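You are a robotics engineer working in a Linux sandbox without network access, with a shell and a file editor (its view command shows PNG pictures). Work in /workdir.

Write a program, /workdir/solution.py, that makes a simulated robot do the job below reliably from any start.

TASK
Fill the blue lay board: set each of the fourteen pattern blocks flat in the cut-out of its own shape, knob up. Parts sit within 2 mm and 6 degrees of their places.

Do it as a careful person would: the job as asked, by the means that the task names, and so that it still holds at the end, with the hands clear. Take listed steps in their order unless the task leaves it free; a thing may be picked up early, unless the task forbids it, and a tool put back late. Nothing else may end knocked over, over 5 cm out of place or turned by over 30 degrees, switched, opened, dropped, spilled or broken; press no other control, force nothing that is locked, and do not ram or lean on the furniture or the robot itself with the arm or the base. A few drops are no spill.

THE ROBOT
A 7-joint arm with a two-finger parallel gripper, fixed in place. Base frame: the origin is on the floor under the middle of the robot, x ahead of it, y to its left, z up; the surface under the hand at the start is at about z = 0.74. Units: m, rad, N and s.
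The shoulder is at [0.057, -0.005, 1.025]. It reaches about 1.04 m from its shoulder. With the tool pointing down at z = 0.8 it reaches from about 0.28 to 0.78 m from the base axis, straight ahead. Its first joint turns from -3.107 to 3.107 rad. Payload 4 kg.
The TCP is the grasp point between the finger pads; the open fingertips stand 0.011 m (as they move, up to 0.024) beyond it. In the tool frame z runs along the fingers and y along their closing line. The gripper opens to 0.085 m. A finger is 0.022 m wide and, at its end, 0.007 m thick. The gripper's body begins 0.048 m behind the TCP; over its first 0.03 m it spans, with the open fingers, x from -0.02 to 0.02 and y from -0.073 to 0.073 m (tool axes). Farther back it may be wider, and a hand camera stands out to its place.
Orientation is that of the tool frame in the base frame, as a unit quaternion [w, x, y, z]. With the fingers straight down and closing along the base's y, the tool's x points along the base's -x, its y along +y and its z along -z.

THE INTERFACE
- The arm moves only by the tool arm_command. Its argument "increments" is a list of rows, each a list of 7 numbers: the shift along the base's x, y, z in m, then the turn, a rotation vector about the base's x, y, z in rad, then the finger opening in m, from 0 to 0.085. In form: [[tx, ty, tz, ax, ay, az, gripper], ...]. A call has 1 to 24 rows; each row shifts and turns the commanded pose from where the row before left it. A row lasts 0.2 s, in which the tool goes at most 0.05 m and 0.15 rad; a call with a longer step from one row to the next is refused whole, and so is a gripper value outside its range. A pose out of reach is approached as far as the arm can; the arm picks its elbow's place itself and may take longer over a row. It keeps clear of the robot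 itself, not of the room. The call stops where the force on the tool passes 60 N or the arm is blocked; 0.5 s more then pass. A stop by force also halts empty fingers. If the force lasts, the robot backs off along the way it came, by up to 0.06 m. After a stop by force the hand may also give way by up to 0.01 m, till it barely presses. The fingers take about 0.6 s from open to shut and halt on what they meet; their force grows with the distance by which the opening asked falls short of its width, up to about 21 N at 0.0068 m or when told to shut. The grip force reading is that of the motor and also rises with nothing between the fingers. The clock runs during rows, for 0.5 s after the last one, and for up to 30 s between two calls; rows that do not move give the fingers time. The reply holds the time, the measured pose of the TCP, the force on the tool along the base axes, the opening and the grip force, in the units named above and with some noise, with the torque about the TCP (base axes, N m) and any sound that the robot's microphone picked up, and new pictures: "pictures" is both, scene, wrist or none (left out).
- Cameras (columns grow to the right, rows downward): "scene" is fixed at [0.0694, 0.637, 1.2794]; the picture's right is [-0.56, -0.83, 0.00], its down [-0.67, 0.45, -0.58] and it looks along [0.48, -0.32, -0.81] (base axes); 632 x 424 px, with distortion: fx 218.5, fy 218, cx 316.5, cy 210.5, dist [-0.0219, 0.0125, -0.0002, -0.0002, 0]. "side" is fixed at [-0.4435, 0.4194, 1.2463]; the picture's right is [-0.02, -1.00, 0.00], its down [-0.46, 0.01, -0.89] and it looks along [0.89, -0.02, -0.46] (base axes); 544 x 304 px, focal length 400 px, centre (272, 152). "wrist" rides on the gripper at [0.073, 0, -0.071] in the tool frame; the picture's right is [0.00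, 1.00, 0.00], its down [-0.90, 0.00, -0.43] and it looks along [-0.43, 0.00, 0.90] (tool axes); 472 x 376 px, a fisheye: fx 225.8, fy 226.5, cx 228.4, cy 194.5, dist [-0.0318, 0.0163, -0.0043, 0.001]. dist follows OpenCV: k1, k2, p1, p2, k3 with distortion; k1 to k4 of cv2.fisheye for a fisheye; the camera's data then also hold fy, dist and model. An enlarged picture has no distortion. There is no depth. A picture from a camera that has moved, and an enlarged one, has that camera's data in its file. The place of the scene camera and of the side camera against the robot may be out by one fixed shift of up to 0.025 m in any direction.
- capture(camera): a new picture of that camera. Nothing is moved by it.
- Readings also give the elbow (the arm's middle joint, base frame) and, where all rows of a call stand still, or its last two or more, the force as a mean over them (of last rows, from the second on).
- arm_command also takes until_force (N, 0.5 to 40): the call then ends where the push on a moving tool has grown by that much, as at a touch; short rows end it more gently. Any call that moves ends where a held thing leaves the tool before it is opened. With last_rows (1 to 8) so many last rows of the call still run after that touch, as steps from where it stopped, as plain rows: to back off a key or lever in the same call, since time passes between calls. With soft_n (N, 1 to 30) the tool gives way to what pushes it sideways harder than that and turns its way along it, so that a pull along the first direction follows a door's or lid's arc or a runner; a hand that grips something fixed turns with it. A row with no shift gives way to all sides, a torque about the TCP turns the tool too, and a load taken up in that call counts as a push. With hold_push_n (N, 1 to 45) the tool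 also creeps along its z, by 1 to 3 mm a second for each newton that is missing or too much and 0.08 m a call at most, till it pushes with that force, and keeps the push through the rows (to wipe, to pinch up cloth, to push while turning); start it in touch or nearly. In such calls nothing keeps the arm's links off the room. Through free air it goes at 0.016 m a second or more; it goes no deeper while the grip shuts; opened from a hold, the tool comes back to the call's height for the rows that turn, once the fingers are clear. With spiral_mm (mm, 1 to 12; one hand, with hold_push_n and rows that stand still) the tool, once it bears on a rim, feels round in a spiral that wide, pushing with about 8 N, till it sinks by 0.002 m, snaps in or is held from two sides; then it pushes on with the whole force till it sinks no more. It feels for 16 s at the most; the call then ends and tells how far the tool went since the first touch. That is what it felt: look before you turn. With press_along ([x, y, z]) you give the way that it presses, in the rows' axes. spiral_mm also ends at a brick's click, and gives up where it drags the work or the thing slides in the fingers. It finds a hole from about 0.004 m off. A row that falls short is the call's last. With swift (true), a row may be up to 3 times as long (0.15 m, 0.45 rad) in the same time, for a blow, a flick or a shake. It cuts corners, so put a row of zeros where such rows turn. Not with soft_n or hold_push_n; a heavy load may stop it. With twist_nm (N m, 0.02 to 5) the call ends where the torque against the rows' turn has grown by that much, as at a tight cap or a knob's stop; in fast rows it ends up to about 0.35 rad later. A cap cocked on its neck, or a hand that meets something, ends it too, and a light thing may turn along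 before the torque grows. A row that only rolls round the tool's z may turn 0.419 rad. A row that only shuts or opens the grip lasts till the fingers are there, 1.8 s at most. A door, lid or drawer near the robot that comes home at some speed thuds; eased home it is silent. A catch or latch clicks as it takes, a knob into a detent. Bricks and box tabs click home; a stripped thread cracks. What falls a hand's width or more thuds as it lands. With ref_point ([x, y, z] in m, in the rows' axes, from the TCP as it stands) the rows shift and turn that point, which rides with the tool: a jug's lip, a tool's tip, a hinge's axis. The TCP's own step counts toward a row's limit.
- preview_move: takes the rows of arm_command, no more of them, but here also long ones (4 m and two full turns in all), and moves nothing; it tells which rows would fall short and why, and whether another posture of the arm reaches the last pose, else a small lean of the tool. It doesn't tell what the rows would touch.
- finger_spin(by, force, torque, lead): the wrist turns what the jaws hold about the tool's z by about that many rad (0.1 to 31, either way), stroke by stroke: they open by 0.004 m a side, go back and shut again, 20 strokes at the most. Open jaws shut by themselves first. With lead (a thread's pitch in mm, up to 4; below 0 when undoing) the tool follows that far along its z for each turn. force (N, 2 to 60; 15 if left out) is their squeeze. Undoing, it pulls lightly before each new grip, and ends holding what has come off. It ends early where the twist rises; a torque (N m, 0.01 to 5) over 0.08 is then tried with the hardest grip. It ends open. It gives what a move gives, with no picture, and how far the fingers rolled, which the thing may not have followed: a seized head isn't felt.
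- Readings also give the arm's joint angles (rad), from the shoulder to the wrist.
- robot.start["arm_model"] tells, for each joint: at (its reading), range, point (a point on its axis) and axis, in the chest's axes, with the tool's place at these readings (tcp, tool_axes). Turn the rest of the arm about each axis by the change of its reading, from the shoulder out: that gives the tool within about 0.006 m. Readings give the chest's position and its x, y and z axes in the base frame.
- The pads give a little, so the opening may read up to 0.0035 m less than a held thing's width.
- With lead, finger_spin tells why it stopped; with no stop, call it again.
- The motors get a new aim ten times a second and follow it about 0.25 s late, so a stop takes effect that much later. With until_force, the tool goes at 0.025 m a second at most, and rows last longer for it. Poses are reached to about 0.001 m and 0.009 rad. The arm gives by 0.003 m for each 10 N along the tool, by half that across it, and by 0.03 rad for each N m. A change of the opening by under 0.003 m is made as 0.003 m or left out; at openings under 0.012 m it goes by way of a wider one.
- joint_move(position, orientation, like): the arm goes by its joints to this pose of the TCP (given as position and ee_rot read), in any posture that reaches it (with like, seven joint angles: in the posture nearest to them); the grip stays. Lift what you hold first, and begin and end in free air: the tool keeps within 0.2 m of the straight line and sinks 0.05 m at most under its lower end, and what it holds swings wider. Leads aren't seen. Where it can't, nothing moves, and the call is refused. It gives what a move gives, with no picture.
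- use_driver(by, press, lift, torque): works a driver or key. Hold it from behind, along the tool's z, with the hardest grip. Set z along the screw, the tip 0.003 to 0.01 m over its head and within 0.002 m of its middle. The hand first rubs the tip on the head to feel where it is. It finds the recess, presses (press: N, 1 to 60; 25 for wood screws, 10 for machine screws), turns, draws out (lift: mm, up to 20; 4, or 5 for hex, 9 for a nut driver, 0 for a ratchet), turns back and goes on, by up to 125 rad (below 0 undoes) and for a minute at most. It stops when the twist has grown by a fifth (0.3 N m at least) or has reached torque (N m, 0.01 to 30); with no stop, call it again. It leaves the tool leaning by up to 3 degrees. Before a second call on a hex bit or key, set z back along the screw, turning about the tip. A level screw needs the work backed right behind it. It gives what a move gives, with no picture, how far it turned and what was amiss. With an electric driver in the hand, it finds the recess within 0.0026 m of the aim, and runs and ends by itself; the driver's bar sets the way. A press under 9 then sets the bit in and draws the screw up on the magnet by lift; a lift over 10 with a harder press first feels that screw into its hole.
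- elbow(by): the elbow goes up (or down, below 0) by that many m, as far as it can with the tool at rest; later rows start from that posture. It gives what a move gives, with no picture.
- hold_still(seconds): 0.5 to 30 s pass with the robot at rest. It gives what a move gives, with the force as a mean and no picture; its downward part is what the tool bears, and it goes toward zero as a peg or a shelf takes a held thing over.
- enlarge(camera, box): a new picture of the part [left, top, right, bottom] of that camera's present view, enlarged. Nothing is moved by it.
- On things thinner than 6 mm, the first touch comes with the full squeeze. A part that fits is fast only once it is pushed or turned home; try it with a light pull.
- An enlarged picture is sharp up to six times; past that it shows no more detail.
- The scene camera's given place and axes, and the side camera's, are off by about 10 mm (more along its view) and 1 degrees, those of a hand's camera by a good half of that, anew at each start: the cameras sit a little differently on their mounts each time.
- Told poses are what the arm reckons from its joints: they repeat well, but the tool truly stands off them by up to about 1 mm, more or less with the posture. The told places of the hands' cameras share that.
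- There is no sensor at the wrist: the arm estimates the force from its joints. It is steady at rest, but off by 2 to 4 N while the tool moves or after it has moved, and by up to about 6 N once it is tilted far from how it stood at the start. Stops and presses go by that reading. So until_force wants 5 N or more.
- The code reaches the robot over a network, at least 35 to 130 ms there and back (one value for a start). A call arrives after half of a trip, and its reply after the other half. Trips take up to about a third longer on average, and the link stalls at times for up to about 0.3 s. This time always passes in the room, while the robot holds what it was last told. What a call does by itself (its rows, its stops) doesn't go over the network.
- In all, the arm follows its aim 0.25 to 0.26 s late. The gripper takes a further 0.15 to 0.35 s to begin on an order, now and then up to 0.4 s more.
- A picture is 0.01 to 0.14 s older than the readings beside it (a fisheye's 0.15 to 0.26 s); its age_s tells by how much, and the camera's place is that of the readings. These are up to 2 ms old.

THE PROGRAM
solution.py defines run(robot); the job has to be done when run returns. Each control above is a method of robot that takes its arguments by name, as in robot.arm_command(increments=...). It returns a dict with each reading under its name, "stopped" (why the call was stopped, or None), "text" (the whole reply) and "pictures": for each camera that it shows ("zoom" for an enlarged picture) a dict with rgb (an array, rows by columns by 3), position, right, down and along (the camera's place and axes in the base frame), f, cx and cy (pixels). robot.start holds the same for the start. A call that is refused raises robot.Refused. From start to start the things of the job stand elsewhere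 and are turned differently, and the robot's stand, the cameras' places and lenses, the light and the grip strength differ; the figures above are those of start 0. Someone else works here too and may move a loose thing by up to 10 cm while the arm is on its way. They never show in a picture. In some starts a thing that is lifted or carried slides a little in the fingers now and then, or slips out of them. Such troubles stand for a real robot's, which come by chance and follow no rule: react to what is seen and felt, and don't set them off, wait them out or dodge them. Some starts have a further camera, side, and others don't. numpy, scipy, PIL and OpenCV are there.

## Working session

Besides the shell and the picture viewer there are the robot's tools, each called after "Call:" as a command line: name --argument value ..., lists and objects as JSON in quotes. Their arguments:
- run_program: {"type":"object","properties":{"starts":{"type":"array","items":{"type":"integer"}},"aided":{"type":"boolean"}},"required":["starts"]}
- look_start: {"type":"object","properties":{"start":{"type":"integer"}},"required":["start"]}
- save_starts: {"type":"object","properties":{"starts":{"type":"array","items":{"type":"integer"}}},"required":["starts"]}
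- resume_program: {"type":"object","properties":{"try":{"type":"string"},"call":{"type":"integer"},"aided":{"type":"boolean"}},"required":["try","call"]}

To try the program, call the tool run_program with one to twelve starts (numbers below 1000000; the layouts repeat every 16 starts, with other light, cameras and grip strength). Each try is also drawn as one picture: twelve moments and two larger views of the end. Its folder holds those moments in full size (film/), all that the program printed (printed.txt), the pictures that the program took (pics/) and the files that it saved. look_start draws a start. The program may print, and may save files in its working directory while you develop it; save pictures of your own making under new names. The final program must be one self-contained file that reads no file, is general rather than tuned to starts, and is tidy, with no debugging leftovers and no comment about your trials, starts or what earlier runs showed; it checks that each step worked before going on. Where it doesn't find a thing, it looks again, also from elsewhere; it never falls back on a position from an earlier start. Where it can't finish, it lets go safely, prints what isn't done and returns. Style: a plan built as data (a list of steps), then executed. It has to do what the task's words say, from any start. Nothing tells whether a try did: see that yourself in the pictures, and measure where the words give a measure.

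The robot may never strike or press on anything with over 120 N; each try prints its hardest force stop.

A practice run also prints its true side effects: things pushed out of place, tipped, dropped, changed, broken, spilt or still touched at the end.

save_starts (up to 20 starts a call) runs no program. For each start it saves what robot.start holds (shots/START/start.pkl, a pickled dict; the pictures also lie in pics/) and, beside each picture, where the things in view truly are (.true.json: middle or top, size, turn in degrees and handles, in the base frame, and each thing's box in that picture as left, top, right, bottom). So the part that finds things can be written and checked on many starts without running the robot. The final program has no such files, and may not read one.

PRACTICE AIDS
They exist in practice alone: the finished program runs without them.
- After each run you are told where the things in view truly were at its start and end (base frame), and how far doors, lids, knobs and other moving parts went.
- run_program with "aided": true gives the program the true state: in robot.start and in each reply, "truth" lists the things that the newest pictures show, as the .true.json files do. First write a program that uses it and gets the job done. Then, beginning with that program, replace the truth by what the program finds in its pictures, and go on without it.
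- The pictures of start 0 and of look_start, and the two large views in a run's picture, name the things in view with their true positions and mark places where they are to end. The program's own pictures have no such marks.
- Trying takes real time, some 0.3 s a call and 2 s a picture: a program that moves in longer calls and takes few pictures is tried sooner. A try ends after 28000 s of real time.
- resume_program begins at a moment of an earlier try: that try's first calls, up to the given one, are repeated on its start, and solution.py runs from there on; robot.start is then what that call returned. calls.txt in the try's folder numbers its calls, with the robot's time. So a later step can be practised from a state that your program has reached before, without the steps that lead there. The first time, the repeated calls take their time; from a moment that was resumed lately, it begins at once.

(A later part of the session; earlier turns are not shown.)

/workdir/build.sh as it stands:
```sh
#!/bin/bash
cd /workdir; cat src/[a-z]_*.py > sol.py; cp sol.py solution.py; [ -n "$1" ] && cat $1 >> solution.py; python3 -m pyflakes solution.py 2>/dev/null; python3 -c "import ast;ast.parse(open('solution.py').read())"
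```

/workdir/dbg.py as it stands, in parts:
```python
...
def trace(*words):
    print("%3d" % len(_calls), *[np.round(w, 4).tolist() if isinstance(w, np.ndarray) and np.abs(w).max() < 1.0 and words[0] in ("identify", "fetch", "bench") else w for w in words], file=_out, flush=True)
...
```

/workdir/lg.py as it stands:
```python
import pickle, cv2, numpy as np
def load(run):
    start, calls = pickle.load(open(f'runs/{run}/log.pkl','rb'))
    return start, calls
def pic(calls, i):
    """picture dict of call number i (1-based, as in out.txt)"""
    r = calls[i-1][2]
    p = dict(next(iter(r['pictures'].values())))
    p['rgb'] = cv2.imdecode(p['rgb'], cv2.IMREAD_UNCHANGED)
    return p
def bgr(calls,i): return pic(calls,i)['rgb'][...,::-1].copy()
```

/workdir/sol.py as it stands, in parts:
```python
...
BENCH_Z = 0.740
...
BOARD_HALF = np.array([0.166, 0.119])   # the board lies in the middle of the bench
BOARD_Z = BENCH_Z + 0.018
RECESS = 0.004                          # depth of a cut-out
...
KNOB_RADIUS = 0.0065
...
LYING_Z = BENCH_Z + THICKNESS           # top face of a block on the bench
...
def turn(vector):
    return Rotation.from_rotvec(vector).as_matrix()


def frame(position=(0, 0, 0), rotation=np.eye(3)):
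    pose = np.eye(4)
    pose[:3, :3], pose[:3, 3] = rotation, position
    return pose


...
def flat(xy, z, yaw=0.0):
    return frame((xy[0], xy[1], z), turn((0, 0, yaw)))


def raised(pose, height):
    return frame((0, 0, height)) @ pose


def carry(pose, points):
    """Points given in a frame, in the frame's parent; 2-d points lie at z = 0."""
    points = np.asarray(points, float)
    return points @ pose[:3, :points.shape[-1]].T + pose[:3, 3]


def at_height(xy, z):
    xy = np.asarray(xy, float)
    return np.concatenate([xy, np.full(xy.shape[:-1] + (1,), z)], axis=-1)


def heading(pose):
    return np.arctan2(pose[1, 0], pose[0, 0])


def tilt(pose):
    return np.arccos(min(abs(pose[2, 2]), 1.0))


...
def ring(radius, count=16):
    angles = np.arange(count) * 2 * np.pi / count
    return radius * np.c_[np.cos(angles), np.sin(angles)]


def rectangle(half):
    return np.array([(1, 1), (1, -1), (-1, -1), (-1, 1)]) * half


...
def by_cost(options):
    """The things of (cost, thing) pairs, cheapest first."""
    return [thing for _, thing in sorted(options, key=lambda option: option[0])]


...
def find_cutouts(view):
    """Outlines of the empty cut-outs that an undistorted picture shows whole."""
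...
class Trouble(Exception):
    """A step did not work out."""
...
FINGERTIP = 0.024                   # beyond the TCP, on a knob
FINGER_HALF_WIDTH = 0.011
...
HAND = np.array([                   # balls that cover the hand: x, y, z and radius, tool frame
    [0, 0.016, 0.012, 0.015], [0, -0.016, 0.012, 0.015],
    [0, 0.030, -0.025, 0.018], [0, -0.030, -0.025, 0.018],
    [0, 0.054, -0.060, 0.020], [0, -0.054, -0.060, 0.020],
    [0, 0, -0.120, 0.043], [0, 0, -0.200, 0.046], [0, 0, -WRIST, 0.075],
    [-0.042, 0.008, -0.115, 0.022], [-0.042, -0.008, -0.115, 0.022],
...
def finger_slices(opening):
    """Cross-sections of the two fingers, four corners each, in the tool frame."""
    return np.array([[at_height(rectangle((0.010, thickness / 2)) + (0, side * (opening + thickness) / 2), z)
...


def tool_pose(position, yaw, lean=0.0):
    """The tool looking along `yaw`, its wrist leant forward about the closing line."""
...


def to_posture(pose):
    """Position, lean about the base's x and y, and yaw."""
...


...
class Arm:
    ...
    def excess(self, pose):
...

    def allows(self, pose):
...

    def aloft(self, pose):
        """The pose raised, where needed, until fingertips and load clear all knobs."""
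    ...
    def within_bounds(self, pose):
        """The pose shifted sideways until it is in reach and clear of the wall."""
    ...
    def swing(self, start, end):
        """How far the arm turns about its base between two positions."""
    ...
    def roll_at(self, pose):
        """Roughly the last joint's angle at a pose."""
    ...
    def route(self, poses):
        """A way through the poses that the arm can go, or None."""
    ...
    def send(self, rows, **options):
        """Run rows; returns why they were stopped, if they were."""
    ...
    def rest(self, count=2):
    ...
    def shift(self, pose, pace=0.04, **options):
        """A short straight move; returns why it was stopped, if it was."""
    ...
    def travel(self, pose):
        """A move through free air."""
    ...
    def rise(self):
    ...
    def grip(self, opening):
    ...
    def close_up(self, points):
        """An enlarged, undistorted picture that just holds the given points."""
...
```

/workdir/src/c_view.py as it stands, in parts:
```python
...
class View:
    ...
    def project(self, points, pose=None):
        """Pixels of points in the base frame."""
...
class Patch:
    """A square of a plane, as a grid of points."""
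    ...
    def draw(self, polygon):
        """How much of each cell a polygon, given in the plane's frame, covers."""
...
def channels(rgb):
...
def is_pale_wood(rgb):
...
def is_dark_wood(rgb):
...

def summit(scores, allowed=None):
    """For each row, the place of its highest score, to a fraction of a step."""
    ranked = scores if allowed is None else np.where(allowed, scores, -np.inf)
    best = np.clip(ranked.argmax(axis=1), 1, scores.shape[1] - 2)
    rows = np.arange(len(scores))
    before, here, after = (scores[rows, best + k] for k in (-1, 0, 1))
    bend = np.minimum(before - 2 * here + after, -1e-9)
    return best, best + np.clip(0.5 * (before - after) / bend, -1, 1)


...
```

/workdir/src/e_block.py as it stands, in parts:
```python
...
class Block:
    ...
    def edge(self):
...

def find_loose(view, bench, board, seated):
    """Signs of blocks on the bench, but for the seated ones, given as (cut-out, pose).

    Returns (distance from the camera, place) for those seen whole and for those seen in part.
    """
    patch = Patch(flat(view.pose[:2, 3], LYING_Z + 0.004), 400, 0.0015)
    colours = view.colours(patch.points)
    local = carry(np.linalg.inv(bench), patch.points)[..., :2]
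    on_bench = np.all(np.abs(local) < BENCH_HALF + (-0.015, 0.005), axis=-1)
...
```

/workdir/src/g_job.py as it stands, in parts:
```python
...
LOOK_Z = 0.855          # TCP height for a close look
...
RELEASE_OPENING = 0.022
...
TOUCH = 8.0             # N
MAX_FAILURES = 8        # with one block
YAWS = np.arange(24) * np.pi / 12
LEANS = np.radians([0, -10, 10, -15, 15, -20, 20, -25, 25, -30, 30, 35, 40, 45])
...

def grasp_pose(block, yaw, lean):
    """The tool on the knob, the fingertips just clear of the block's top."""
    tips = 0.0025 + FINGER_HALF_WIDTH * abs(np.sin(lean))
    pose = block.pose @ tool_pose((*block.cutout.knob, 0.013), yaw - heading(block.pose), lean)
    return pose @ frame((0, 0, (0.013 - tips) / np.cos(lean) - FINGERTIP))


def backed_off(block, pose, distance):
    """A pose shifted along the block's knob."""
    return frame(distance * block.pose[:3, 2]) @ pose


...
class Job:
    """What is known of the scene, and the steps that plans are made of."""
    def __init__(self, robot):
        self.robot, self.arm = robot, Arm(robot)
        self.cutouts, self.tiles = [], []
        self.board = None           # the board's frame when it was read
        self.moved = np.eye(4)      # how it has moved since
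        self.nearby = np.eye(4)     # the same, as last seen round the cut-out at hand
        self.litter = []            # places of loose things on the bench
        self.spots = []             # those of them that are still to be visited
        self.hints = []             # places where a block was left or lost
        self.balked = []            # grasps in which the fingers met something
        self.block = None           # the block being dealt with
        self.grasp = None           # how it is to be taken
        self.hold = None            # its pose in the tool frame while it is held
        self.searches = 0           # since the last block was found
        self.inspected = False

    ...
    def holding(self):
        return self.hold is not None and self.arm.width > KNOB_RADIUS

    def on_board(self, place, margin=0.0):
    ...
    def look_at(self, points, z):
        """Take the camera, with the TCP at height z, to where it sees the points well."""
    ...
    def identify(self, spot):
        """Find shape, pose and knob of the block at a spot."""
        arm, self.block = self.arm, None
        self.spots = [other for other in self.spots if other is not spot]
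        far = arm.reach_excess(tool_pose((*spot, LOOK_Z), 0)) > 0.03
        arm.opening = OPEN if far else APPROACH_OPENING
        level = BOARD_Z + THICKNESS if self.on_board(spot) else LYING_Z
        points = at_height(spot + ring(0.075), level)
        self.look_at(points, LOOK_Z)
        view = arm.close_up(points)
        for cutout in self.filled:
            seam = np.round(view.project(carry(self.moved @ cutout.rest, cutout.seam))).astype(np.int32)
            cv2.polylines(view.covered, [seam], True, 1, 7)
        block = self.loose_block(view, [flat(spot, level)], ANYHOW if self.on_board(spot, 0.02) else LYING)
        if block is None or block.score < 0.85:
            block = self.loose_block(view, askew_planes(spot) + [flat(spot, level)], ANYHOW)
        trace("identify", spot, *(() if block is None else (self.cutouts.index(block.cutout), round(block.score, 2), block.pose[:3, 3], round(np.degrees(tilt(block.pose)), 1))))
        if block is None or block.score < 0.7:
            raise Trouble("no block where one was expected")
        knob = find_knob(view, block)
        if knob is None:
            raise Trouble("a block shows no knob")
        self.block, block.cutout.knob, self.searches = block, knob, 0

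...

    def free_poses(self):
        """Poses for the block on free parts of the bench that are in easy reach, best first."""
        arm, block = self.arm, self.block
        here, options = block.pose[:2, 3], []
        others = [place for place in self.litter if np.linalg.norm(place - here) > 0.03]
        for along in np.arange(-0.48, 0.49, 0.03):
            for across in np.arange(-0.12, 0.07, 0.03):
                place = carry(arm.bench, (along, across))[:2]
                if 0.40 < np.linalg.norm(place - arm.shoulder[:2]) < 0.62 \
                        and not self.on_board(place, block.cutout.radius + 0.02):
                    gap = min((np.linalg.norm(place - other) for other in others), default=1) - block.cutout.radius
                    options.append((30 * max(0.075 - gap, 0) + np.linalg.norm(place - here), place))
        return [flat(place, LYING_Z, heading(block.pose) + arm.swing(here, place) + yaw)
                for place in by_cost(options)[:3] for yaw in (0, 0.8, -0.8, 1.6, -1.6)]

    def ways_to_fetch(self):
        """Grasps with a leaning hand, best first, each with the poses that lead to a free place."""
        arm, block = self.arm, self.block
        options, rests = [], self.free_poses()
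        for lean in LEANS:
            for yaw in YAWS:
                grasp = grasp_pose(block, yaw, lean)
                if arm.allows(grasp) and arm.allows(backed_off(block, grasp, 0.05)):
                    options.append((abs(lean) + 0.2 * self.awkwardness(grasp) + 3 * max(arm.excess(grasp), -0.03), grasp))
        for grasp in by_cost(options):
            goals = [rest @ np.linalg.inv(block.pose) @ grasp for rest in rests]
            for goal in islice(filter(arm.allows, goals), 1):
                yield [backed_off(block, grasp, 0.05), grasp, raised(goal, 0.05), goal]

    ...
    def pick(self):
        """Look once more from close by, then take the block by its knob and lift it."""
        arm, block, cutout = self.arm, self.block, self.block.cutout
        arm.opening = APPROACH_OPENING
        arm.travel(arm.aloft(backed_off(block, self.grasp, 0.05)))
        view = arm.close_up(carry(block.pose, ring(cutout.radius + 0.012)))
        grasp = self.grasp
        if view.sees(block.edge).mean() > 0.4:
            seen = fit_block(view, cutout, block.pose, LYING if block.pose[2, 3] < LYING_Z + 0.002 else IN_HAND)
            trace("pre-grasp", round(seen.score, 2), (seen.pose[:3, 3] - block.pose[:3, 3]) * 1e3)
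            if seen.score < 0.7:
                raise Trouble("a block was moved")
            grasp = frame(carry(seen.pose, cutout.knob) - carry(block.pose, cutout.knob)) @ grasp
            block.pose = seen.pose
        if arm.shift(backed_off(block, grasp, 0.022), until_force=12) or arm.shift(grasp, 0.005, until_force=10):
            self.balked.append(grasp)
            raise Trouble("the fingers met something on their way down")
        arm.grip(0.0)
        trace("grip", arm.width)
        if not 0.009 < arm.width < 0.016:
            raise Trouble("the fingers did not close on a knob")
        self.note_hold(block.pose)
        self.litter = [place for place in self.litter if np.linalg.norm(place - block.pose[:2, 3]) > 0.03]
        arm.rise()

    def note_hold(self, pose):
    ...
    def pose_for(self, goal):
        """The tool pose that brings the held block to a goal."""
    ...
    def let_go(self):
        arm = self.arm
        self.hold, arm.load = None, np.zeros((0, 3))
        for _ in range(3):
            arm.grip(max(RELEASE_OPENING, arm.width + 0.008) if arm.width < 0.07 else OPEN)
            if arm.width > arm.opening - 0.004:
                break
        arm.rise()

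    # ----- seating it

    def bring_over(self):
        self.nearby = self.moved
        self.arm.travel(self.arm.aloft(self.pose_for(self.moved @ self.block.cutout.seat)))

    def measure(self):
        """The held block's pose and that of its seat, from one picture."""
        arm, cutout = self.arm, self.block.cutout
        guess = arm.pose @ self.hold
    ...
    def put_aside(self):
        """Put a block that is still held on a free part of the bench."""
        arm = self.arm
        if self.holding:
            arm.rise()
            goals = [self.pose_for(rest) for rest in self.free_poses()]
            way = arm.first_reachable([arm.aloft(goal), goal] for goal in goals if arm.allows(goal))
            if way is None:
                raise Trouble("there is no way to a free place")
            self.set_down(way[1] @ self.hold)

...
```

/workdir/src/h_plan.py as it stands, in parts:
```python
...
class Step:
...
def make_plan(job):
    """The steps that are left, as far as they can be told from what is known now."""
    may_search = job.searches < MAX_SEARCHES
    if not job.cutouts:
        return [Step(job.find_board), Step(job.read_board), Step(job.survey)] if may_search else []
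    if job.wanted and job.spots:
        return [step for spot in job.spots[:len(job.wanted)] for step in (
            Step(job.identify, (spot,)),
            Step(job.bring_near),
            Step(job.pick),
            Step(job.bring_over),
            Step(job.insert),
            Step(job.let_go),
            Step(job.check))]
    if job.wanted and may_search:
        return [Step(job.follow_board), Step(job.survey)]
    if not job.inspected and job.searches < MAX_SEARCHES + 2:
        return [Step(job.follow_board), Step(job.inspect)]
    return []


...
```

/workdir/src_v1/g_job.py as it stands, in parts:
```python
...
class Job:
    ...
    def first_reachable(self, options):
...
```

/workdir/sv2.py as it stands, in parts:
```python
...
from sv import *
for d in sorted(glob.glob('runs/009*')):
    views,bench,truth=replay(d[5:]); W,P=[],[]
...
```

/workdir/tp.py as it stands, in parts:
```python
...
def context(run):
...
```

View /tmp/a.png

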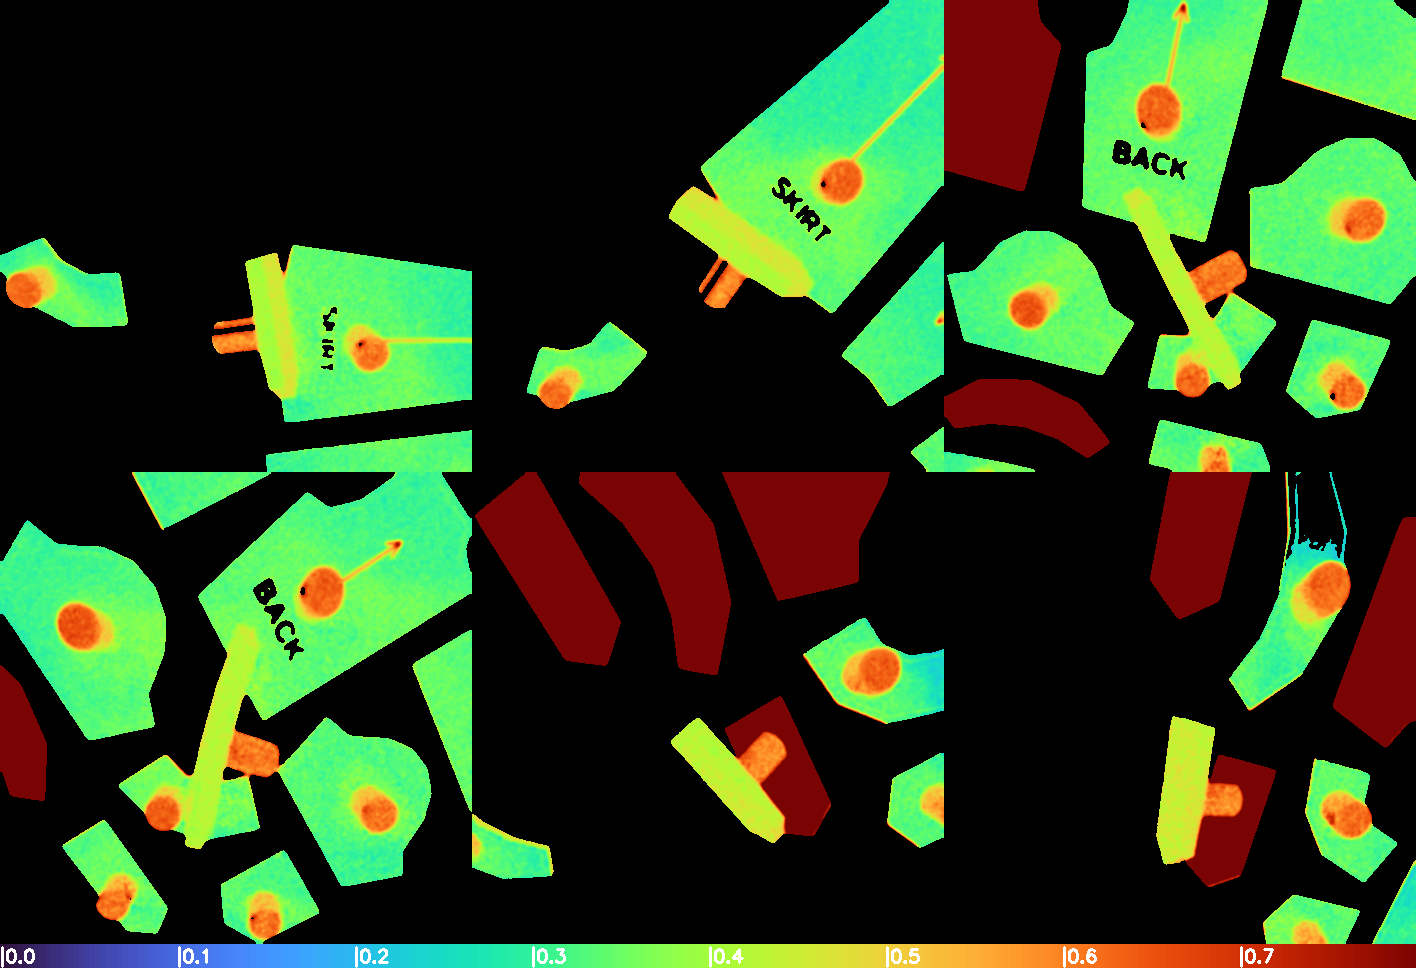

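```bash
cd /workdir && python3 - <<'E'
p='src/c_view.py'; s=open(p).read()
s=s.replace('''def summit(''','''def is_tan_wood(rgb):
    """The colour of a block's sides and underside, between those of its top and its knob."""
    red, green, blue, total = channels(rgb)
    return (red - blue > 0.1 * total) & (np.abs((red - green) - 0.455 * (red - blue)) < 0.065 * (red - blue))


def summit(''')
open(p,'w').write(s)
p='src/e_block.py'; s=open(p).read()
s=s.replace('''def find_loose(''','''def find_toppled(view, place, level):
    """Look for a block that lies on its side, which from above is a T.

    Returns the frame in which its knob leaves the plate along x, or None.
    """
    patch, small = Patch(flat(place, level), 180, 0.0007), Patch(np.eye(4), 61, 0.0007)
    colours = cv2.GaussianBlur(view.colours(patch.points), (0, 0), 0.7)
    knob, plate = is_dark_wood(colours), is_tan_wood(colours)
    parts = ((1.0, knob, rectangle((0.0045, 0.0055)) + (0.0055, 0)),
             (1.0, plate, rectangle((0.002, 0.016)) - (0.003, 0)),
             (-0.5, knob | plate, rectangle((0.004, 0.004)) + (0.005, 0.012)),
             (-0.5, knob | plate, rectangle((0.004, 0.004)) + (0.005, -0.012)))
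    matches = []
    for yaw in np.arange(72) * np.pi / 36:
        scores = 0
        for weight, image, area in parts:
            kernel = small.draw(carry(flat((0, 0), 0, yaw), area)[:, :2])
            scores += weight * cv2.filter2D(image.astype(np.float32), -1, kernel / kernel.sum())
        cell = np.unravel_index(scores.argmax(), scores.shape)
        matches.append((scores[cell], flat(patch.points[cell], level, yaw)))
    score, pose = max(matches, key=lambda match: match[0])
    trace("toppled?", round(float(score), 2), pose[:2, 3], heading(pose))
    return pose if score > 1.5 else None


def find_loose(''')
open(p,'w').write(s)
E
./build.sh dbg.py
cat > tp2.py <<'E'
from tp import *
import glob
res=[]
sol.trace=lambda *w:res.append(w)
ims=[]
for d in sorted(glob.glob('runs/010*')+glob.glob('runs/009*')+glob.glob('runs/008*')):
    c,L,view=context(d[5:]); out=[]; tops=[]; knobs=[]
    for l in L:
        m=re.match(r' *(\d+) identify \[(\S+), (\S+)\] \d+ (\S+) \[(\S+), (\S+), (\S+)\] (\S+)',l)
        if not m: continue
        i=int(m[1]); v=view(i); spot=np.array([float(m[2]),float(m[3])])
        rgb=cv2.GaussianBlur(v.rgb,(0,0),1.2); r,g,b,t=channels(rgb); ratio=(r-g)/np.maximum(r-b,1)
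        if is_pale_wood(rgb).any(): tops.append(np.median(ratio[is_pale_wood(rgb)]))
        if is_dark_wood(rgb).any(): knobs.append(np.median(ratio[is_dark_wood(rgb)]))
        p=find_toppled(v,spot,0.773); sc=res[-1][1]
        out.append(sc)
        if p is not None:
            im=bgr(c,i)
            for poly in (rectangle((0.0045, 0.0055)) + (0.0055, 0),rectangle((0.002, 0.016)) - (0.003, 0)):
                cv2.polylines(im,[v.project(carry(p,poly)).astype(np.int32)],True,(0,255,0),1)
            x,y=v.project(p[:3,3]).astype(int); im=np.pad(im,((90,90),(90,90),(0,0)))[y:y+180,x:x+180].copy()
            cv2.putText(im,'%d %.2f'%(i,sc),(2,14),0,0.5,(255,255,255),1); ims.append(im)
    print(d,'top %.2f..%.2f knob %.2f..%.2f'%(min(tops),max(tops),min(knobs),max(knobs)),sorted(out)[::-1][:18])
ims+= [np.zeros_like(ims[0])]*(-len(ims)%7)
cv2.imwrite('/tmp/a.png',np.vstack([np.hstack(ims[k:k+7]) for k in range(0,len(ims),7)]))
E
python3 tp2.py
```

```text
runs/008_start0 top 0.32..0.34 knob 0.59..0.63 [1.21, 1.07, 1.07, 1.04, 1.03, 1.02, 1.02, 1.0, 1.0, 1.0, 0.99, 0.98, 0.97, 0.96, 0.95, 0.94, 0.94, 0.91]
runs/008_start2 top 0.32..0.34 knob 0.60..0.64 [1.15, 1.15, 1.13, 1.12, 1.11, 1.1, 1.07, 1.06, 1.04, 1.03, 1.01, 0.99, 0.99, 0.98, 0.97, 0.97, 0.96, 0.96]
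runs/008_start3 top 0.12..0.36 knob 0.59..0.64 [1.09, 1.07, 1.06, 1.05, 1.03, 0.99, 0.99, 0.99, 0.99, 0.99, 0.98, 0.98, 0.96, 0.95, 0.94, 0.94, 0.94, 0.92]
runs/008_start4 top 0.30..0.34 knob 0.60..0.63 [1.14, 1.13, 1.11, 1.06, 1.05, 1.04, 1.03, 1.03, 1.02, 1.01, 1.01, 1.0, 1.0, 1.0, 0.97, 0.96, 0.96, 0.95]
runs/008_start5 top 0.29..0.35 knob 0.60..1.32 [1.31, 1.3, 1.3, 1.27, 1.26, 1.25, 1.24, 1.23, 1.23, 1.23, 1.22, 1.22, 1.21, 1.21, 1.2, 1.2, 1.2, 1.19]
runs/008_start6 top 0.33..0.37 knob 0.60..0.64 [1.21, 1.18, 1.12, 1.11, 1.1, 1.09, 1.06, 1.04, 1.03, 1.03, 1.01, 1.0, 1.0, 0.99, 0.99, 0.97, 0.94, 0.94]
runs/009_start10 top 0.21..0.45 knob 0.59..1.42 [1.38, 1.16, 1.1, 1.09, 1.08, 1.06, 1.05, 1.04, 1.03, 1.03, 1.01, 1.0, 0.99, 0.99, 0.97, 0.97, 0.96, 0.96]
runs/009_start12 top 0.27..0.46 knob 0.53..1.49 [1.2, 1.13, 1.1, 1.09, 1.09, 1.08, 1.08, 1.06, 1.06, 1.04, 1.01, 1.01, 1.0, 1.0, 0.98, 0.96, 0.96, 0.95]
runs/009_start13 top 0.33..0.37 knob 0.54..0.63 [1.18, 1.16, 1.14, 1.13, 1.12, 1.09, 1.04, 1.02, 1.02, 1.02, 1.02, 1.01, 1.0, 1.0, 1.0, 0.99, 0.98, 0.95]
runs/009_start14 top 0.29..0.46 knob 0.59..2.74 [1.12, 1.08, 1.04, 1.03, 1.01, 1.0, 1.0, 0.99, 0.99, 0.99, 0.98, 0.97, 0.96, 0.95, 0.95, 0.95, 0.95, 0.93]
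runs/009_start15 top 0.28..0.46 knob 0.53..1.13 [1.1, 1.09, 1.06, 1.05, 1.05, 1.04, 1.04, 1.02, 1.01, 1.01, 1.01, 1.01, 1.0, 0.99, 0.99, 0.99, 0.98, 0.95]
runs/009_start5 top 0.32..0.35 knob 0.53..1.24 [1.2, 1.2, 1.19, 1.14, 1.13, 1.11, 1.1, 1.1, 1.08, 1.08, 1.08, 1.07, 1.03, 1.03, 1.03, 1.01, 1.0, 0.98]
runs/009_start8 top 0.32..0.36 knob 0.53..0.96 [1.2, 1.11, 1.11, 1.11, 1.06, 1.06, 1.04, 1.03, 1.02, 1.02, 1.02, 1.01, 1.0, 1.0, 0.98, 0.98, 0.97, 0.95]
runs/010_start0 top 0.32..0.35 knob 0.57..0.64 [2.0, 1.98, 1.95, 1.95, 1.94, 1.94, 1.94, 1.94, 1.93, 1.93, 1.92, 1.92, 1.89, 1.89, 1.88, 1.83, 1.65, 1.37]
runs/010_start13 top 0.25..0.36 knob 0.58..0.66 [1.94, 1.94, 1.94, 1.94, 1.93, 1.93, 1.93, 1.93, 1.92, 1.9, 1.9, 1.9, 1.9, 1.88, 1.67, 1.41, 1.4, 1.35]
```

View /tmp/a.png

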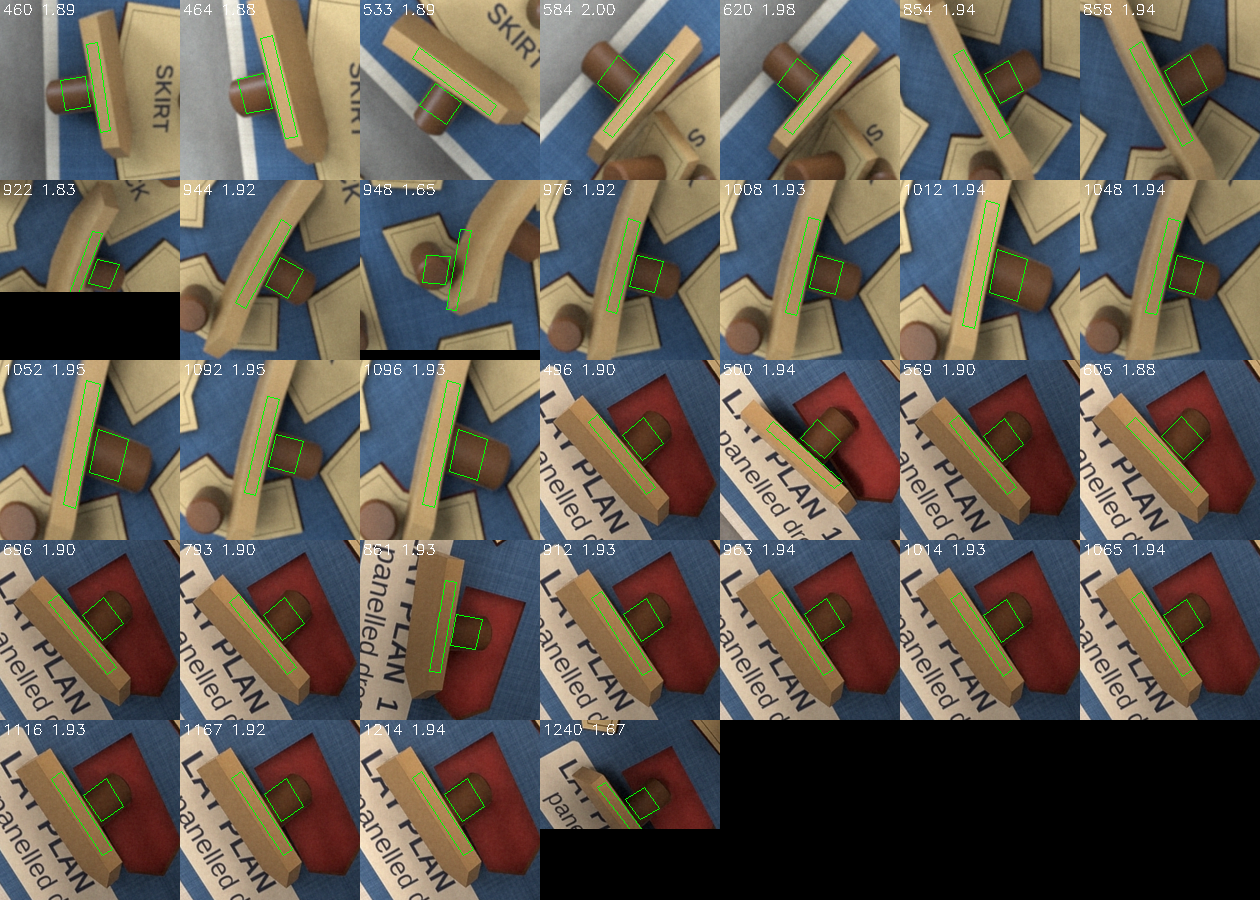

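```bash
cd /workdir && python3 - <<'E'
p='src/e_block.py'; s=open(p).read()
s=s.replace("score > 1.5 else None","score > 1.7 else None")
open(p,'w').write(s)
p='src/g_job.py'; s=open(p).read()
s=s.replace('''def backed_off(''','''def touching_pose(point, depth, yaw, lean):
    """The tool, its axis through a point, with a corner of its fingertips `depth` below that point."""
    reach = (depth - FINGER_HALF_WIDTH * abs(np.sin(lean))) / np.cos(lean)
    return tool_pose(point, yaw, lean) @ frame((0, 0, reach - FINGERTIP))


def backed_off(''')
old=s[s.index("def grasp_pose("):s.index("def touching_pose(")]
s=s.replace(old,"")
s=s.replace('''def backed_off(''','''def grasp_pose(block, yaw, lean):
    """The tool on the knob, the fingertips just clear of the block's top."""
    return block.pose @ touching_pose((*block.cutout.knob, 0.013), 0.0105, yaw - heading(block.pose), lean)


def backed_off(''')
s=s.replace('''MAX_FAILURES = 8        # with one block
''','''TOPPLED_HEIGHT = 0.022  # of a narrow block that lies on its side
MAX_FAILURES = 8        # with one block
''')
s=s.replace('''        self.block = None           # the block being dealt with
''','''        self.toppled = None         # the place of a block that lies on its side
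        self.block = None           # the block being dealt with
''')
s=s.replace('''        return self.hold is not None and self.arm.width > KNOB_RADIUS
''','''        return len(self.arm.load) > 0 and self.arm.width > KNOB_RADIUS
''')
s=s.replace('''        if block is None or block.score < 0.7:
            raise Trouble("no block where one was expected")
''','''        if block is None or block.score < 0.7:
            root = find_toppled(view, spot, level + TOPPLED_HEIGHT / 2)
            self.toppled = None if root is None else root[:2, 3]
            raise Trouble("no block where one was expected" if root is None else "a block lies on its side")
''')
old=s[s.index("    def free_poses(self):"):s.index("    def ways_to_fetch(self):")]
new='''    def free_places(self, here, radius):
        """The three best places on the bench, free and in easy reach, for a thing that is now `here`."""
        arm, options = self.arm, []
        others = [place for place in self.litter if np.linalg.norm(place - here) > 0.03]
        for along in np.arange(-0.48, 0.49, 0.03):
            for across in np.arange(-0.12, 0.07, 0.03):
                place = carry(arm.bench, (along, across))[:2]
                if 0.40 < np.linalg.norm(place - arm.shoulder[:2]) < 0.62 and not self.on_board(place, radius + 0.02):
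                    gap = min((np.linalg.norm(place - other) for other in others), default=1) - radius
                    options.append((30 * max(0.075 - gap, 0) + np.linalg.norm(place - here), place))
        return by_cost(options)[:3]

    def free_poses(self):
        """Poses for the block at such places, best first."""
        here, yaw = self.block.pose[:2, 3], heading(self.block.pose)
        return [flat(place, LYING_Z, yaw + self.arm.swing(here, place) + more)
                for place in self.free_places(here, self.block.cutout.radius) for more in (0, 0.8, -0.8, 1.6, -1.6)]

'''
s=s.replace(old,new)
s=s.replace('''        arm.grip(0.0)
        trace("grip", arm.width)
        if not 0.009 < arm.width < 0.016:
            raise Trouble("the fingers did not close on a knob")
        self.note_hold(block.pose)
        self.litter = [place for place in self.litter if np.linalg.norm(place - block.pose[:2, 3]) > 0.03]
        arm.rise()
''','''        self.close_on_knob(block.pose[:2, 3])
        self.note_hold(block.pose)
        arm.rise()

    def close_on_knob(self, place):
        self.arm.grip(0.0)
        trace("grip", self.arm.width)
        if not 0.009 < self.arm.width < 0.016:
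            raise Trouble("the fingers did not close on a knob")
        self.litter = [other for other in self.litter if np.linalg.norm(other - place) > 0.03]
''')
s=s.replace('''    # ----- seating it
''','''    def ways_to_right(self, root):
        """Series of poses that take a toppled block's knob leaning back and set it down leaning forward."""
        arm = self.arm
        goals = [touching_pose((*place, BENCH_Z), 0, yaw, np.radians(50))
                 for place in self.free_places(root[:2, 3], 0.05) for yaw in YAWS]
        goals = by_cost((abs(arm.roll_at(goal)) + 20 * max(arm.excess(goal), -0.08), goal)
                        for goal in goals if arm.allows(raised(goal, 0.005)))
        for lean in np.radians([-25, -15, 0]):
            point = carry(root, (0.003 + FINGER_HALF_WIDTH / np.cos(lean), 0))
            grasp = touching_pose(point, TOPPLED_HEIGHT, heading(root) + np.pi, lean)
            above = grasp @ frame((0, 0, -0.055))
            if arm.allows(raised(grasp, 0.005)) and arm.allows(above):
                yield from ([above, grasp, raised(goal, 0.07), goal] for goal in goals[:30:3])

    def set_upright(self):
        """Take a block that lies on its side to the bench, and tip it back onto its base there."""
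        arm, place, self.toppled = self.arm, self.toppled, None
        level = TOPPLED_HEIGHT + (BOARD_Z - RECESS if self.on_board(place) else BENCH_Z)
        points = at_height(place + ring(0.05), level)
        arm.opening = RELEASE_OPENING
        self.look_at(points, LOOK_Z)
        root = find_toppled(arm.close_up(points), place, level)
        way = None if root is None else arm.first_reachable(self.ways_to_right(root))
        if way is None:
            raise Trouble("a block on its side cannot be taken")
        above, grasp, over, goal = way
        trace("right", np.degrees(tilt(grasp)), grasp[:3, 3], goal[:3, 3])
        arm.travel(above)
        if arm.shift(grasp @ frame((0, 0, -0.012)), 0.005, until_force=TOUCH):
            raise Trouble("the fingers met something on their way down")
        arm.shift(grasp @ frame((0, 0, 0.002)), 0.002, until_force=TOUCH)
        arm.shift(arm.pose @ frame((0, 0, -0.0015)))
        self.close_on_knob(place)
        arm.load = at_height(rectangle((0.025, 0.05)), FINGERTIP + 0.008)
        arm.rise()
        arm.travel(arm.aloft(over))
        arm.shift(goal, 0.004, until_force=TOUCH)
        self.let_go()
        self.litter.append(goal[:2, 3])

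    # ----- seating it
''')
s=s.replace('''        if self.holding:
            arm.rise()
            goals''','''        if self.holding and self.block is not None:
            arm.rise()
            goals''')
open(p,'w').write(s)
p='src/h_plan.py'; s=open(p).read()
s=s.replace('''    if job.wanted and job.spots:''','''    if job.toppled is not None:
        return [Step(job.set_upright)]
    if job.wanted and job.spots:''')
open(p,'w').write(s)
E
cat > topple.py <<'E'

# ---- development only: lay narrow blocks on their side, to exercise the recovery
_rng = np.random.default_rng(int(_time.time()))
_dropped = {}
_bring = Job.bring_over
def _report(self, word):
    r = self.robot.capture(camera="wrist")
    trace(word, [(t["name"], t["centre"], t["tilt"]) for t in r.get("truth", []) if "block" in t["name"] and np.linalg.norm(np.array(t["centre"][:2]) - self.arm.pose[:2, 3]) < 0.12 and (t["tilt"] > 1 or abs(t["centre"][2] - 0.767) > 0.001)])
def bring_over(self):
    arm, cutout = self.arm, self.block.cutout
    widths = cv2.minAreaRect(cutout.edge.astype(np.float32))
    if min(widths[1]) > 0.033 or _dropped.get(id(cutout), 0) >= 2:
        return _bring(self)
    _dropped[id(cutout)] = _dropped.get(id(cutout), 0) + 1
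    long_yaw = np.radians(widths[2]) + (np.pi / 2 if widths[1][0] < widths[1][1] else 0)
    for _ in range(300):
        if _rng.random() < 0.7:
            place, z = carry(self.board, _rng.uniform(-1, 1, 2) * (BOARD_HALF - 0.02))[:2], BOARD_Z
        else:
            place, z = self.free_places(self.block.pose[:2, 3], 0.05)[0], BENCH_Z
        pose = flat(place, z + 0.03, _rng.uniform(0, 6.3)) @ frame(rotation=turn((_rng.choice([-1, 1]) * 1.08, 0, 0)) @ turn((0, 0, -long_yaw)))
        pose = self.pose_for(pose)
        low = min(carry(pose, arm.load)[:, 2].min(), carry(pose, finger_slices(0.022).reshape(-1, 3))[:, 2].min())
        pose = raised(pose, z + 0.008 - low)
        knobs = [carry(c.rest, c.knob)[:2] for c in self.filled]
        if min([np.linalg.norm(k - place) for k in knobs], default=1) < 0.04: continue
        pose = raised(pose, max(0, 0.783 - (carry(pose, HAND[2:, :3])[:, 2] - HAND[2:, 3]).min()))
        if pose[2, 3] < z + 0.055 and arm.excess(pose) < 0 and arm.route([raised(pose, 0.05), pose]):
            break
    else:
        return _bring(self)
    arm.travel(raised(pose, 0.06))
    arm.shift(pose, 0.01, until_force=8)
    load, arm.load = arm.load, np.zeros((0, 3))
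    arm.grip(0.03)
    arm.shift(raised(arm.pose, 0.06))
    arm.travel(arm.within_bounds(tool_pose((*arm.pose[:2, 3], 0.86), to_posture(arm.pose)[5])))
    _report(self, "DROP")
    arm.opening = 0.0
    arm.load = load
    arm.send(arm.rest(5))
Job.bring_over = bring_over
_up = Job.set_upright
def set_upright(self):
    _up(self); _report(self, "RIGHTED")
Job.set_upright = set_upright
E
cat dbg.py topple.py > dbg_top.py; ./build.sh dbg_top.py
```

```text
(no output)
```

Call:
run_program --starts '[3]' --aided true

```text
start 3: the program ran to its end; ended at 732 s after 621 calls; force stops 0; side effects: none; picture: runs/011_start3/film.png
truly, at the start (base frame, m): skirt block middle [0.621, -0.288, 0.753], turned 131.0 degrees; skirt block middle [0.347, 0.218, 0.753], turned 70.0 degrees; bodice block middle [0.5, -0.57, 0.753], turned 21.0 degrees; bodice block middle [0.611, 0.353, 0.753], turned -114.0 degrees; bodice block middle [0.661, -0.054, 0.753], turned -57.0 degrees; bodice block middle [0.46, -0.312, 0.753], turned 104.0 degrees; sleeve block middle [0.445, 0.326, 0.753], turned -158.0 degrees; sleeve block middle [0.424, -0.437, 0.753], turned 87.0 degrees; yoke block middle [0.452, 0.218, 0.753], turned -92.0 degrees; collar block middle [0.629, -0.415, 0.753], turned 148.0 degrees; facing block middle [0.555, 0.249, 0.753], turned -159.0 degrees; pocket block middle [0.537, -0.399, 0.753], turned 32.0 degrees; cuff block middle [0.311, -0.264, 0.753], turned -132.0 degrees; cuff block middle [0.326, 0.403, 0.753], turned -48.0 degrees; lay board middle [0.475, -0.048, 0.749], turned -90.0 degrees
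truly, at the end (base frame, m): skirt block middle [0.434, 0.071, 0.767], turned -90.0 degrees; skirt block middle [0.433, 0.006, 0.767], turned 90.0 degrees; bodice block middle [0.54, 0.08, 0.767], turned -90.0 degrees; bodice block middle [0.541, 0.02, 0.767], turned -90.0 degrees; bodice block middle [0.542, -0.039, 0.767], turned -90.0 degrees; bodice block middle [0.542, -0.097, 0.767], turned -90.0 degrees; sleeve block middle [0.52, -0.168, 0.767], turned -90.0 degrees; sleeve block middle [0.466, -0.069, 0.767], turned -90.0 degrees; yoke block middle [0.566, -0.167, 0.767], turned -90.0 degrees; collar block middle [0.419, -0.07, 0.767], turned -90.0 degrees; facing block middle [0.464, -0.135, 0.767], turned -90.0 degrees; pocket block middle [0.465, -0.184, 0.767], turned -90.0 degrees; cuff block middle [0.383, -0.057, 0.767], turned -90.0 degrees; cuff block middle [0.419, -0.148, 0.767], turned -90.0 degrees; lay board middle [0.475, -0.048, 0.749], turned -90.0 degrees
bring_over: a block slipped out of the fingers
identify: no block where one was expected
bring_over: a block slipped out of the fingers
bring_over: a block slipped out of the fingers
identify: no block where one was expected
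All 14 blocks lie in their cut-outs.
```

```bash
cd /workdir && grep -E "DROP|TROUBLE|right|RIGHT|toppled|spots|real s" runs/011_start3/out.txt | cut -c1-170; python3 - <<'E'
from tp import *
c,L,view=context('011_start3')
v=view(5)
for o in find_cutouts(v): print(np.round(sorted(cv2.minAreaRect(o.points.astype(np.float32))[1]),4))
E
```

```text
 55 spots 14 [[0.461, -0.307], [0.443, 0.33], [0.427, -0.438], [0.45, 0.218], [0.552, 0.251], [0.533, -0.393], [0.602, 0.353], [0.352, 0.216], [0.315, -0.262], [0.328, 0.
171 DROP []
172 TROUBLE bring_over Trouble('a block slipped out of the fingers')
197 spots 11 [[0.455, 0.073], [0.437, 0.116], [0.602, 0.353], [0.533, -0.392], [0.352, 0.216], [0.315, -0.262], [0.329, 0.403], [0.498, -0.573], [0.62, -0.284], [0.625, -
223 toppled? 0.17 [0.4  0.17] -0.3490658503988658
223 TROUBLE identify Trouble('no block where one was expected')
266 DROP [('pocket block', [0.406, -0.002, 0.77], 7)]
267 TROUBLE bring_over Trouble('a block slipped out of the fingers')
292 spots 9 [[0.404, 0.003], [0.385, 0.027], [0.353, 0.216], [0.315, -0.262], [0.328, 0.404], [0.499, -0.573], [0.62, -0.284], [0.626, -0.415], [0.653, -0.052]]
313 DROP [('pocket block', [0.47, 0.009, 0.769], 8)]
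314 TROUBLE bring_over Trouble('a block slipped out of the fingers')
339 spots 9 [[0.469, 0.008], [0.488, -0.034], [0.353, 0.217], [0.327, 0.405], [0.317, -0.26], [0.498, -0.571], [0.626, -0.415], [0.62, -0.283], [0.653, -0.052]]
365 toppled? 1.25 [0.52 0.02] 0.6981317007977318
365 TROUBLE identify Trouble('no block where one was expected')
621 real s 600 cpu 87
[0.0706 0.1049]
[0.0603 0.1109]
[0.0231 0.0525]
[0.0293 0.0716]
[0.0232 0.0522]
[0.0489 0.0697]
[0.0524 0.0824]
[0.028  0.0557]
[0.0526 0.0821]
[0.0328 0.0384]
[0.0506 0.0833]
[0.0504 0.0832]
[0.0485 0.0688]
[0.0297 0.0708]
```

```bash
cd /workdir && cat > topple.py <<'E'

# ---- development only: lay narrow blocks on their side, to exercise the recovery
_rng = np.random.default_rng(int(_time.time()))
_dropped = {}
_bring, _near = Job.bring_over, Job.bring_near
_due = [False]
def _report(self, word):
    r = self.robot.capture(camera="wrist")
    trace(word, [(t["name"], t["centre"], t["tilt"]) for t in r.get("truth", []) if "block" in t["name"] and np.linalg.norm(np.array(t["centre"][:2]) - self.arm.pose[:2, 3]) < 0.12 and (t["tilt"] > 1 or abs(t["centre"][2] - 0.767) > 0.001)])
def bring_near(self):
    _near(self); _due[0] = False
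    arm, cutout = self.arm, self.block.cutout
    w = cv2.minAreaRect(cutout.edge.astype(np.float32))
    if min(w[1]) > 0.033 or _dropped.get(id(cutout), 0) >= 2 or self.block.pose[2, 3] > 0.75: return
    across = heading(self.block.pose) + np.radians(w[2]) + (0 if w[1][0] < w[1][1] else np.pi / 2)
    for yaw in _rng.permutation([across, across + np.pi]):
        g = grasp_pose(self.block, yaw, np.radians(-25))
        if arm.allows(g) and arm.route([backed_off(self.block, g, 0.05), g]):
            self.grasp, _due[0] = g, True
            return
def bring_over(self):
    arm, cutout = self.arm, self.block.cutout
    if not _due[0]: return _bring(self)
    _due[0] = False
    _dropped[id(cutout)] = _dropped.get(id(cutout), 0) + 1
    for _ in range(500):
        if _rng.random() < 0.8:
            place, z = carry(self.board, _rng.uniform(-1, 1, 2) * (BOARD_HALF - 0.02))[:2], BOARD_Z
        else:
            place, z = self.free_places(self.block.pose[:2, 3], 0.05)[0], BENCH_Z
        pose = touching_pose((*place, z), 0, _rng.uniform(0, 6.3), np.radians(55))
        low = min(carry(pose, arm.load)[:, 2].min(), z)
        pose = raised(pose, z + 0.005 - low)
        knobs = [carry(c.rest, c.knob)[:2] for c in self.filled]
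        if min([np.linalg.norm(k - place) for k in knobs], default=1) < 0.04: continue
        if arm.excess(pose) < 0 and arm.route([raised(pose, 0.06), pose]): break
    arm.travel(raised(pose, 0.06))
    arm.shift(pose, 0.01, until_force=8)
    load, arm.load = arm.load, np.zeros((0, 3))
    arm.grip(0.03)
    arm.shift(arm.pose @ frame((0, 0, -0.02)))
    arm.shift(raised(arm.pose, 0.06))
    arm.travel(arm.within_bounds(tool_pose((*place, 0.86), to_posture(arm.pose)[5])))
    _report(self, "DROP")
    arm.opening = 0.0
    arm.load = load
    arm.send(arm.rest(5))
Job.bring_over, Job.bring_near = bring_over, bring_near
_up = Job.set_upright
def set_upright(self):
    _up(self); self.look_at(at_height(self.litter[-1] + ring(0.05), LYING_Z), LOOK_Z); _report(self, "RIGHTED")
Job.set_upright = set_upright
E
cat dbg.py topple.py > dbg_top.py; ./build.sh dbg_top.py
```

```text
(no output)
```

Call:
run_program --starts '[3]' --aided true

```text
start 3: the program ran to its end; ended at 1675 s after 1320 calls; force stops 0; side effects: none; picture: runs/012_start3/film.png
truly, at the start (base frame, m): skirt block middle [0.621, -0.288, 0.753], turned 131.0 degrees; skirt block middle [0.347, 0.218, 0.753], turned 70.0 degrees; bodice block middle [0.5, -0.57, 0.753], turned 21.0 degrees; bodice block middle [0.611, 0.353, 0.753], turned -114.0 degrees; bodice block middle [0.661, -0.054, 0.753], turned -57.0 degrees; bodice block middle [0.46, -0.312, 0.753], turned 104.0 degrees; sleeve block middle [0.445, 0.326, 0.753], turned -158.0 degrees; sleeve block middle [0.424, -0.437, 0.753], turned 87.0 degrees; yoke block middle [0.452, 0.218, 0.753], turned -92.0 degrees; collar block middle [0.629, -0.415, 0.753], turned 148.0 degrees; facing block middle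 [0.555, 0.249, 0.753], turned -159.0 degrees; pocket block middle [0.537, -0.399, 0.753], turned 32.0 degrees; cuff block middle [0.311, -0.264, 0.753], turned -132.0 degrees; cuff block middle [0.326, 0.403, 0.753], turned -48.0 degrees; lay board middle [0.475, -0.048, 0.749], turned -90.0 degrees
truly, at the end (base frame, m): skirt block middle [0.434, 0.071, 0.767], turned -90.0 degrees; skirt block middle [0.432, 0.007, 0.767], turned 90.0 degrees; bodice block middle [0.542, 0.08, 0.767], turned -90.0 degrees; bodice block middle [0.541, 0.02, 0.767], turned -90.0 degrees; bodice block middle [0.541, -0.038, 0.767], turned -90.0 degrees; bodice block middle [0.542, -0.096, 0.767], turned -90.0 degrees; sleeve block middle [0.52, -0.167, 0.767], turned -90.0 degrees; sleeve block middle [0.466, -0.069, 0.767], turned -89.0 degrees; yoke block middle [0.567, -0.167, 0.767], turned -90.0 degrees; collar block middle [0.418, -0.068, 0.767], turned -90.0 degrees; facing block middle [0.464, -0.135, 0.767], turned -90.0 degrees; pocket block middle [0.466, -0.183, 0.767], turned -90.0 degrees; cuff block middle [0.384, -0.058, 0.767], turned -90.0 degrees; cuff block middle [0.419, -0.147, 0.767], turned -90.0 degrees; lay board middle [0.475, -0.048, 0.749], turned -90.0 degrees
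identify: no block where one was expected
bring_over: a block slipped out of the fingers
identify: no block where one was expected
bring_over: a block slipped out of the fingers
identify: a block lies on its side
bring_over: a block slipped out of the fingers
bring_over: a block slipped out of the fingers
bring_over: a block slipped out of the fingers
identify: a block lies on its side
set_upright: a block slipped out of the fingers
bring_over: a block slipped out of the fingers
identify: a block lies on its side
set_upright: the fingers did not close on a knob
identify: a block lies on its side
insert: something is in the way over a cut-out
identify: a block lies on its side
set_upright: a block slipped out of the fingers
bring_over: a block slipped out of the fingers
bring_over: a block slipped out of the fingers
bring_over: a block slipped out of the fingers
identify: a block lies on its side
identify: a block lies on its side
identify: no block where one was expected
bring_over: a block slipped out of the fingers
identify: no block where one was expected
identify: a block lies on its side
All 14 blocks lie in their cut-outs.
```

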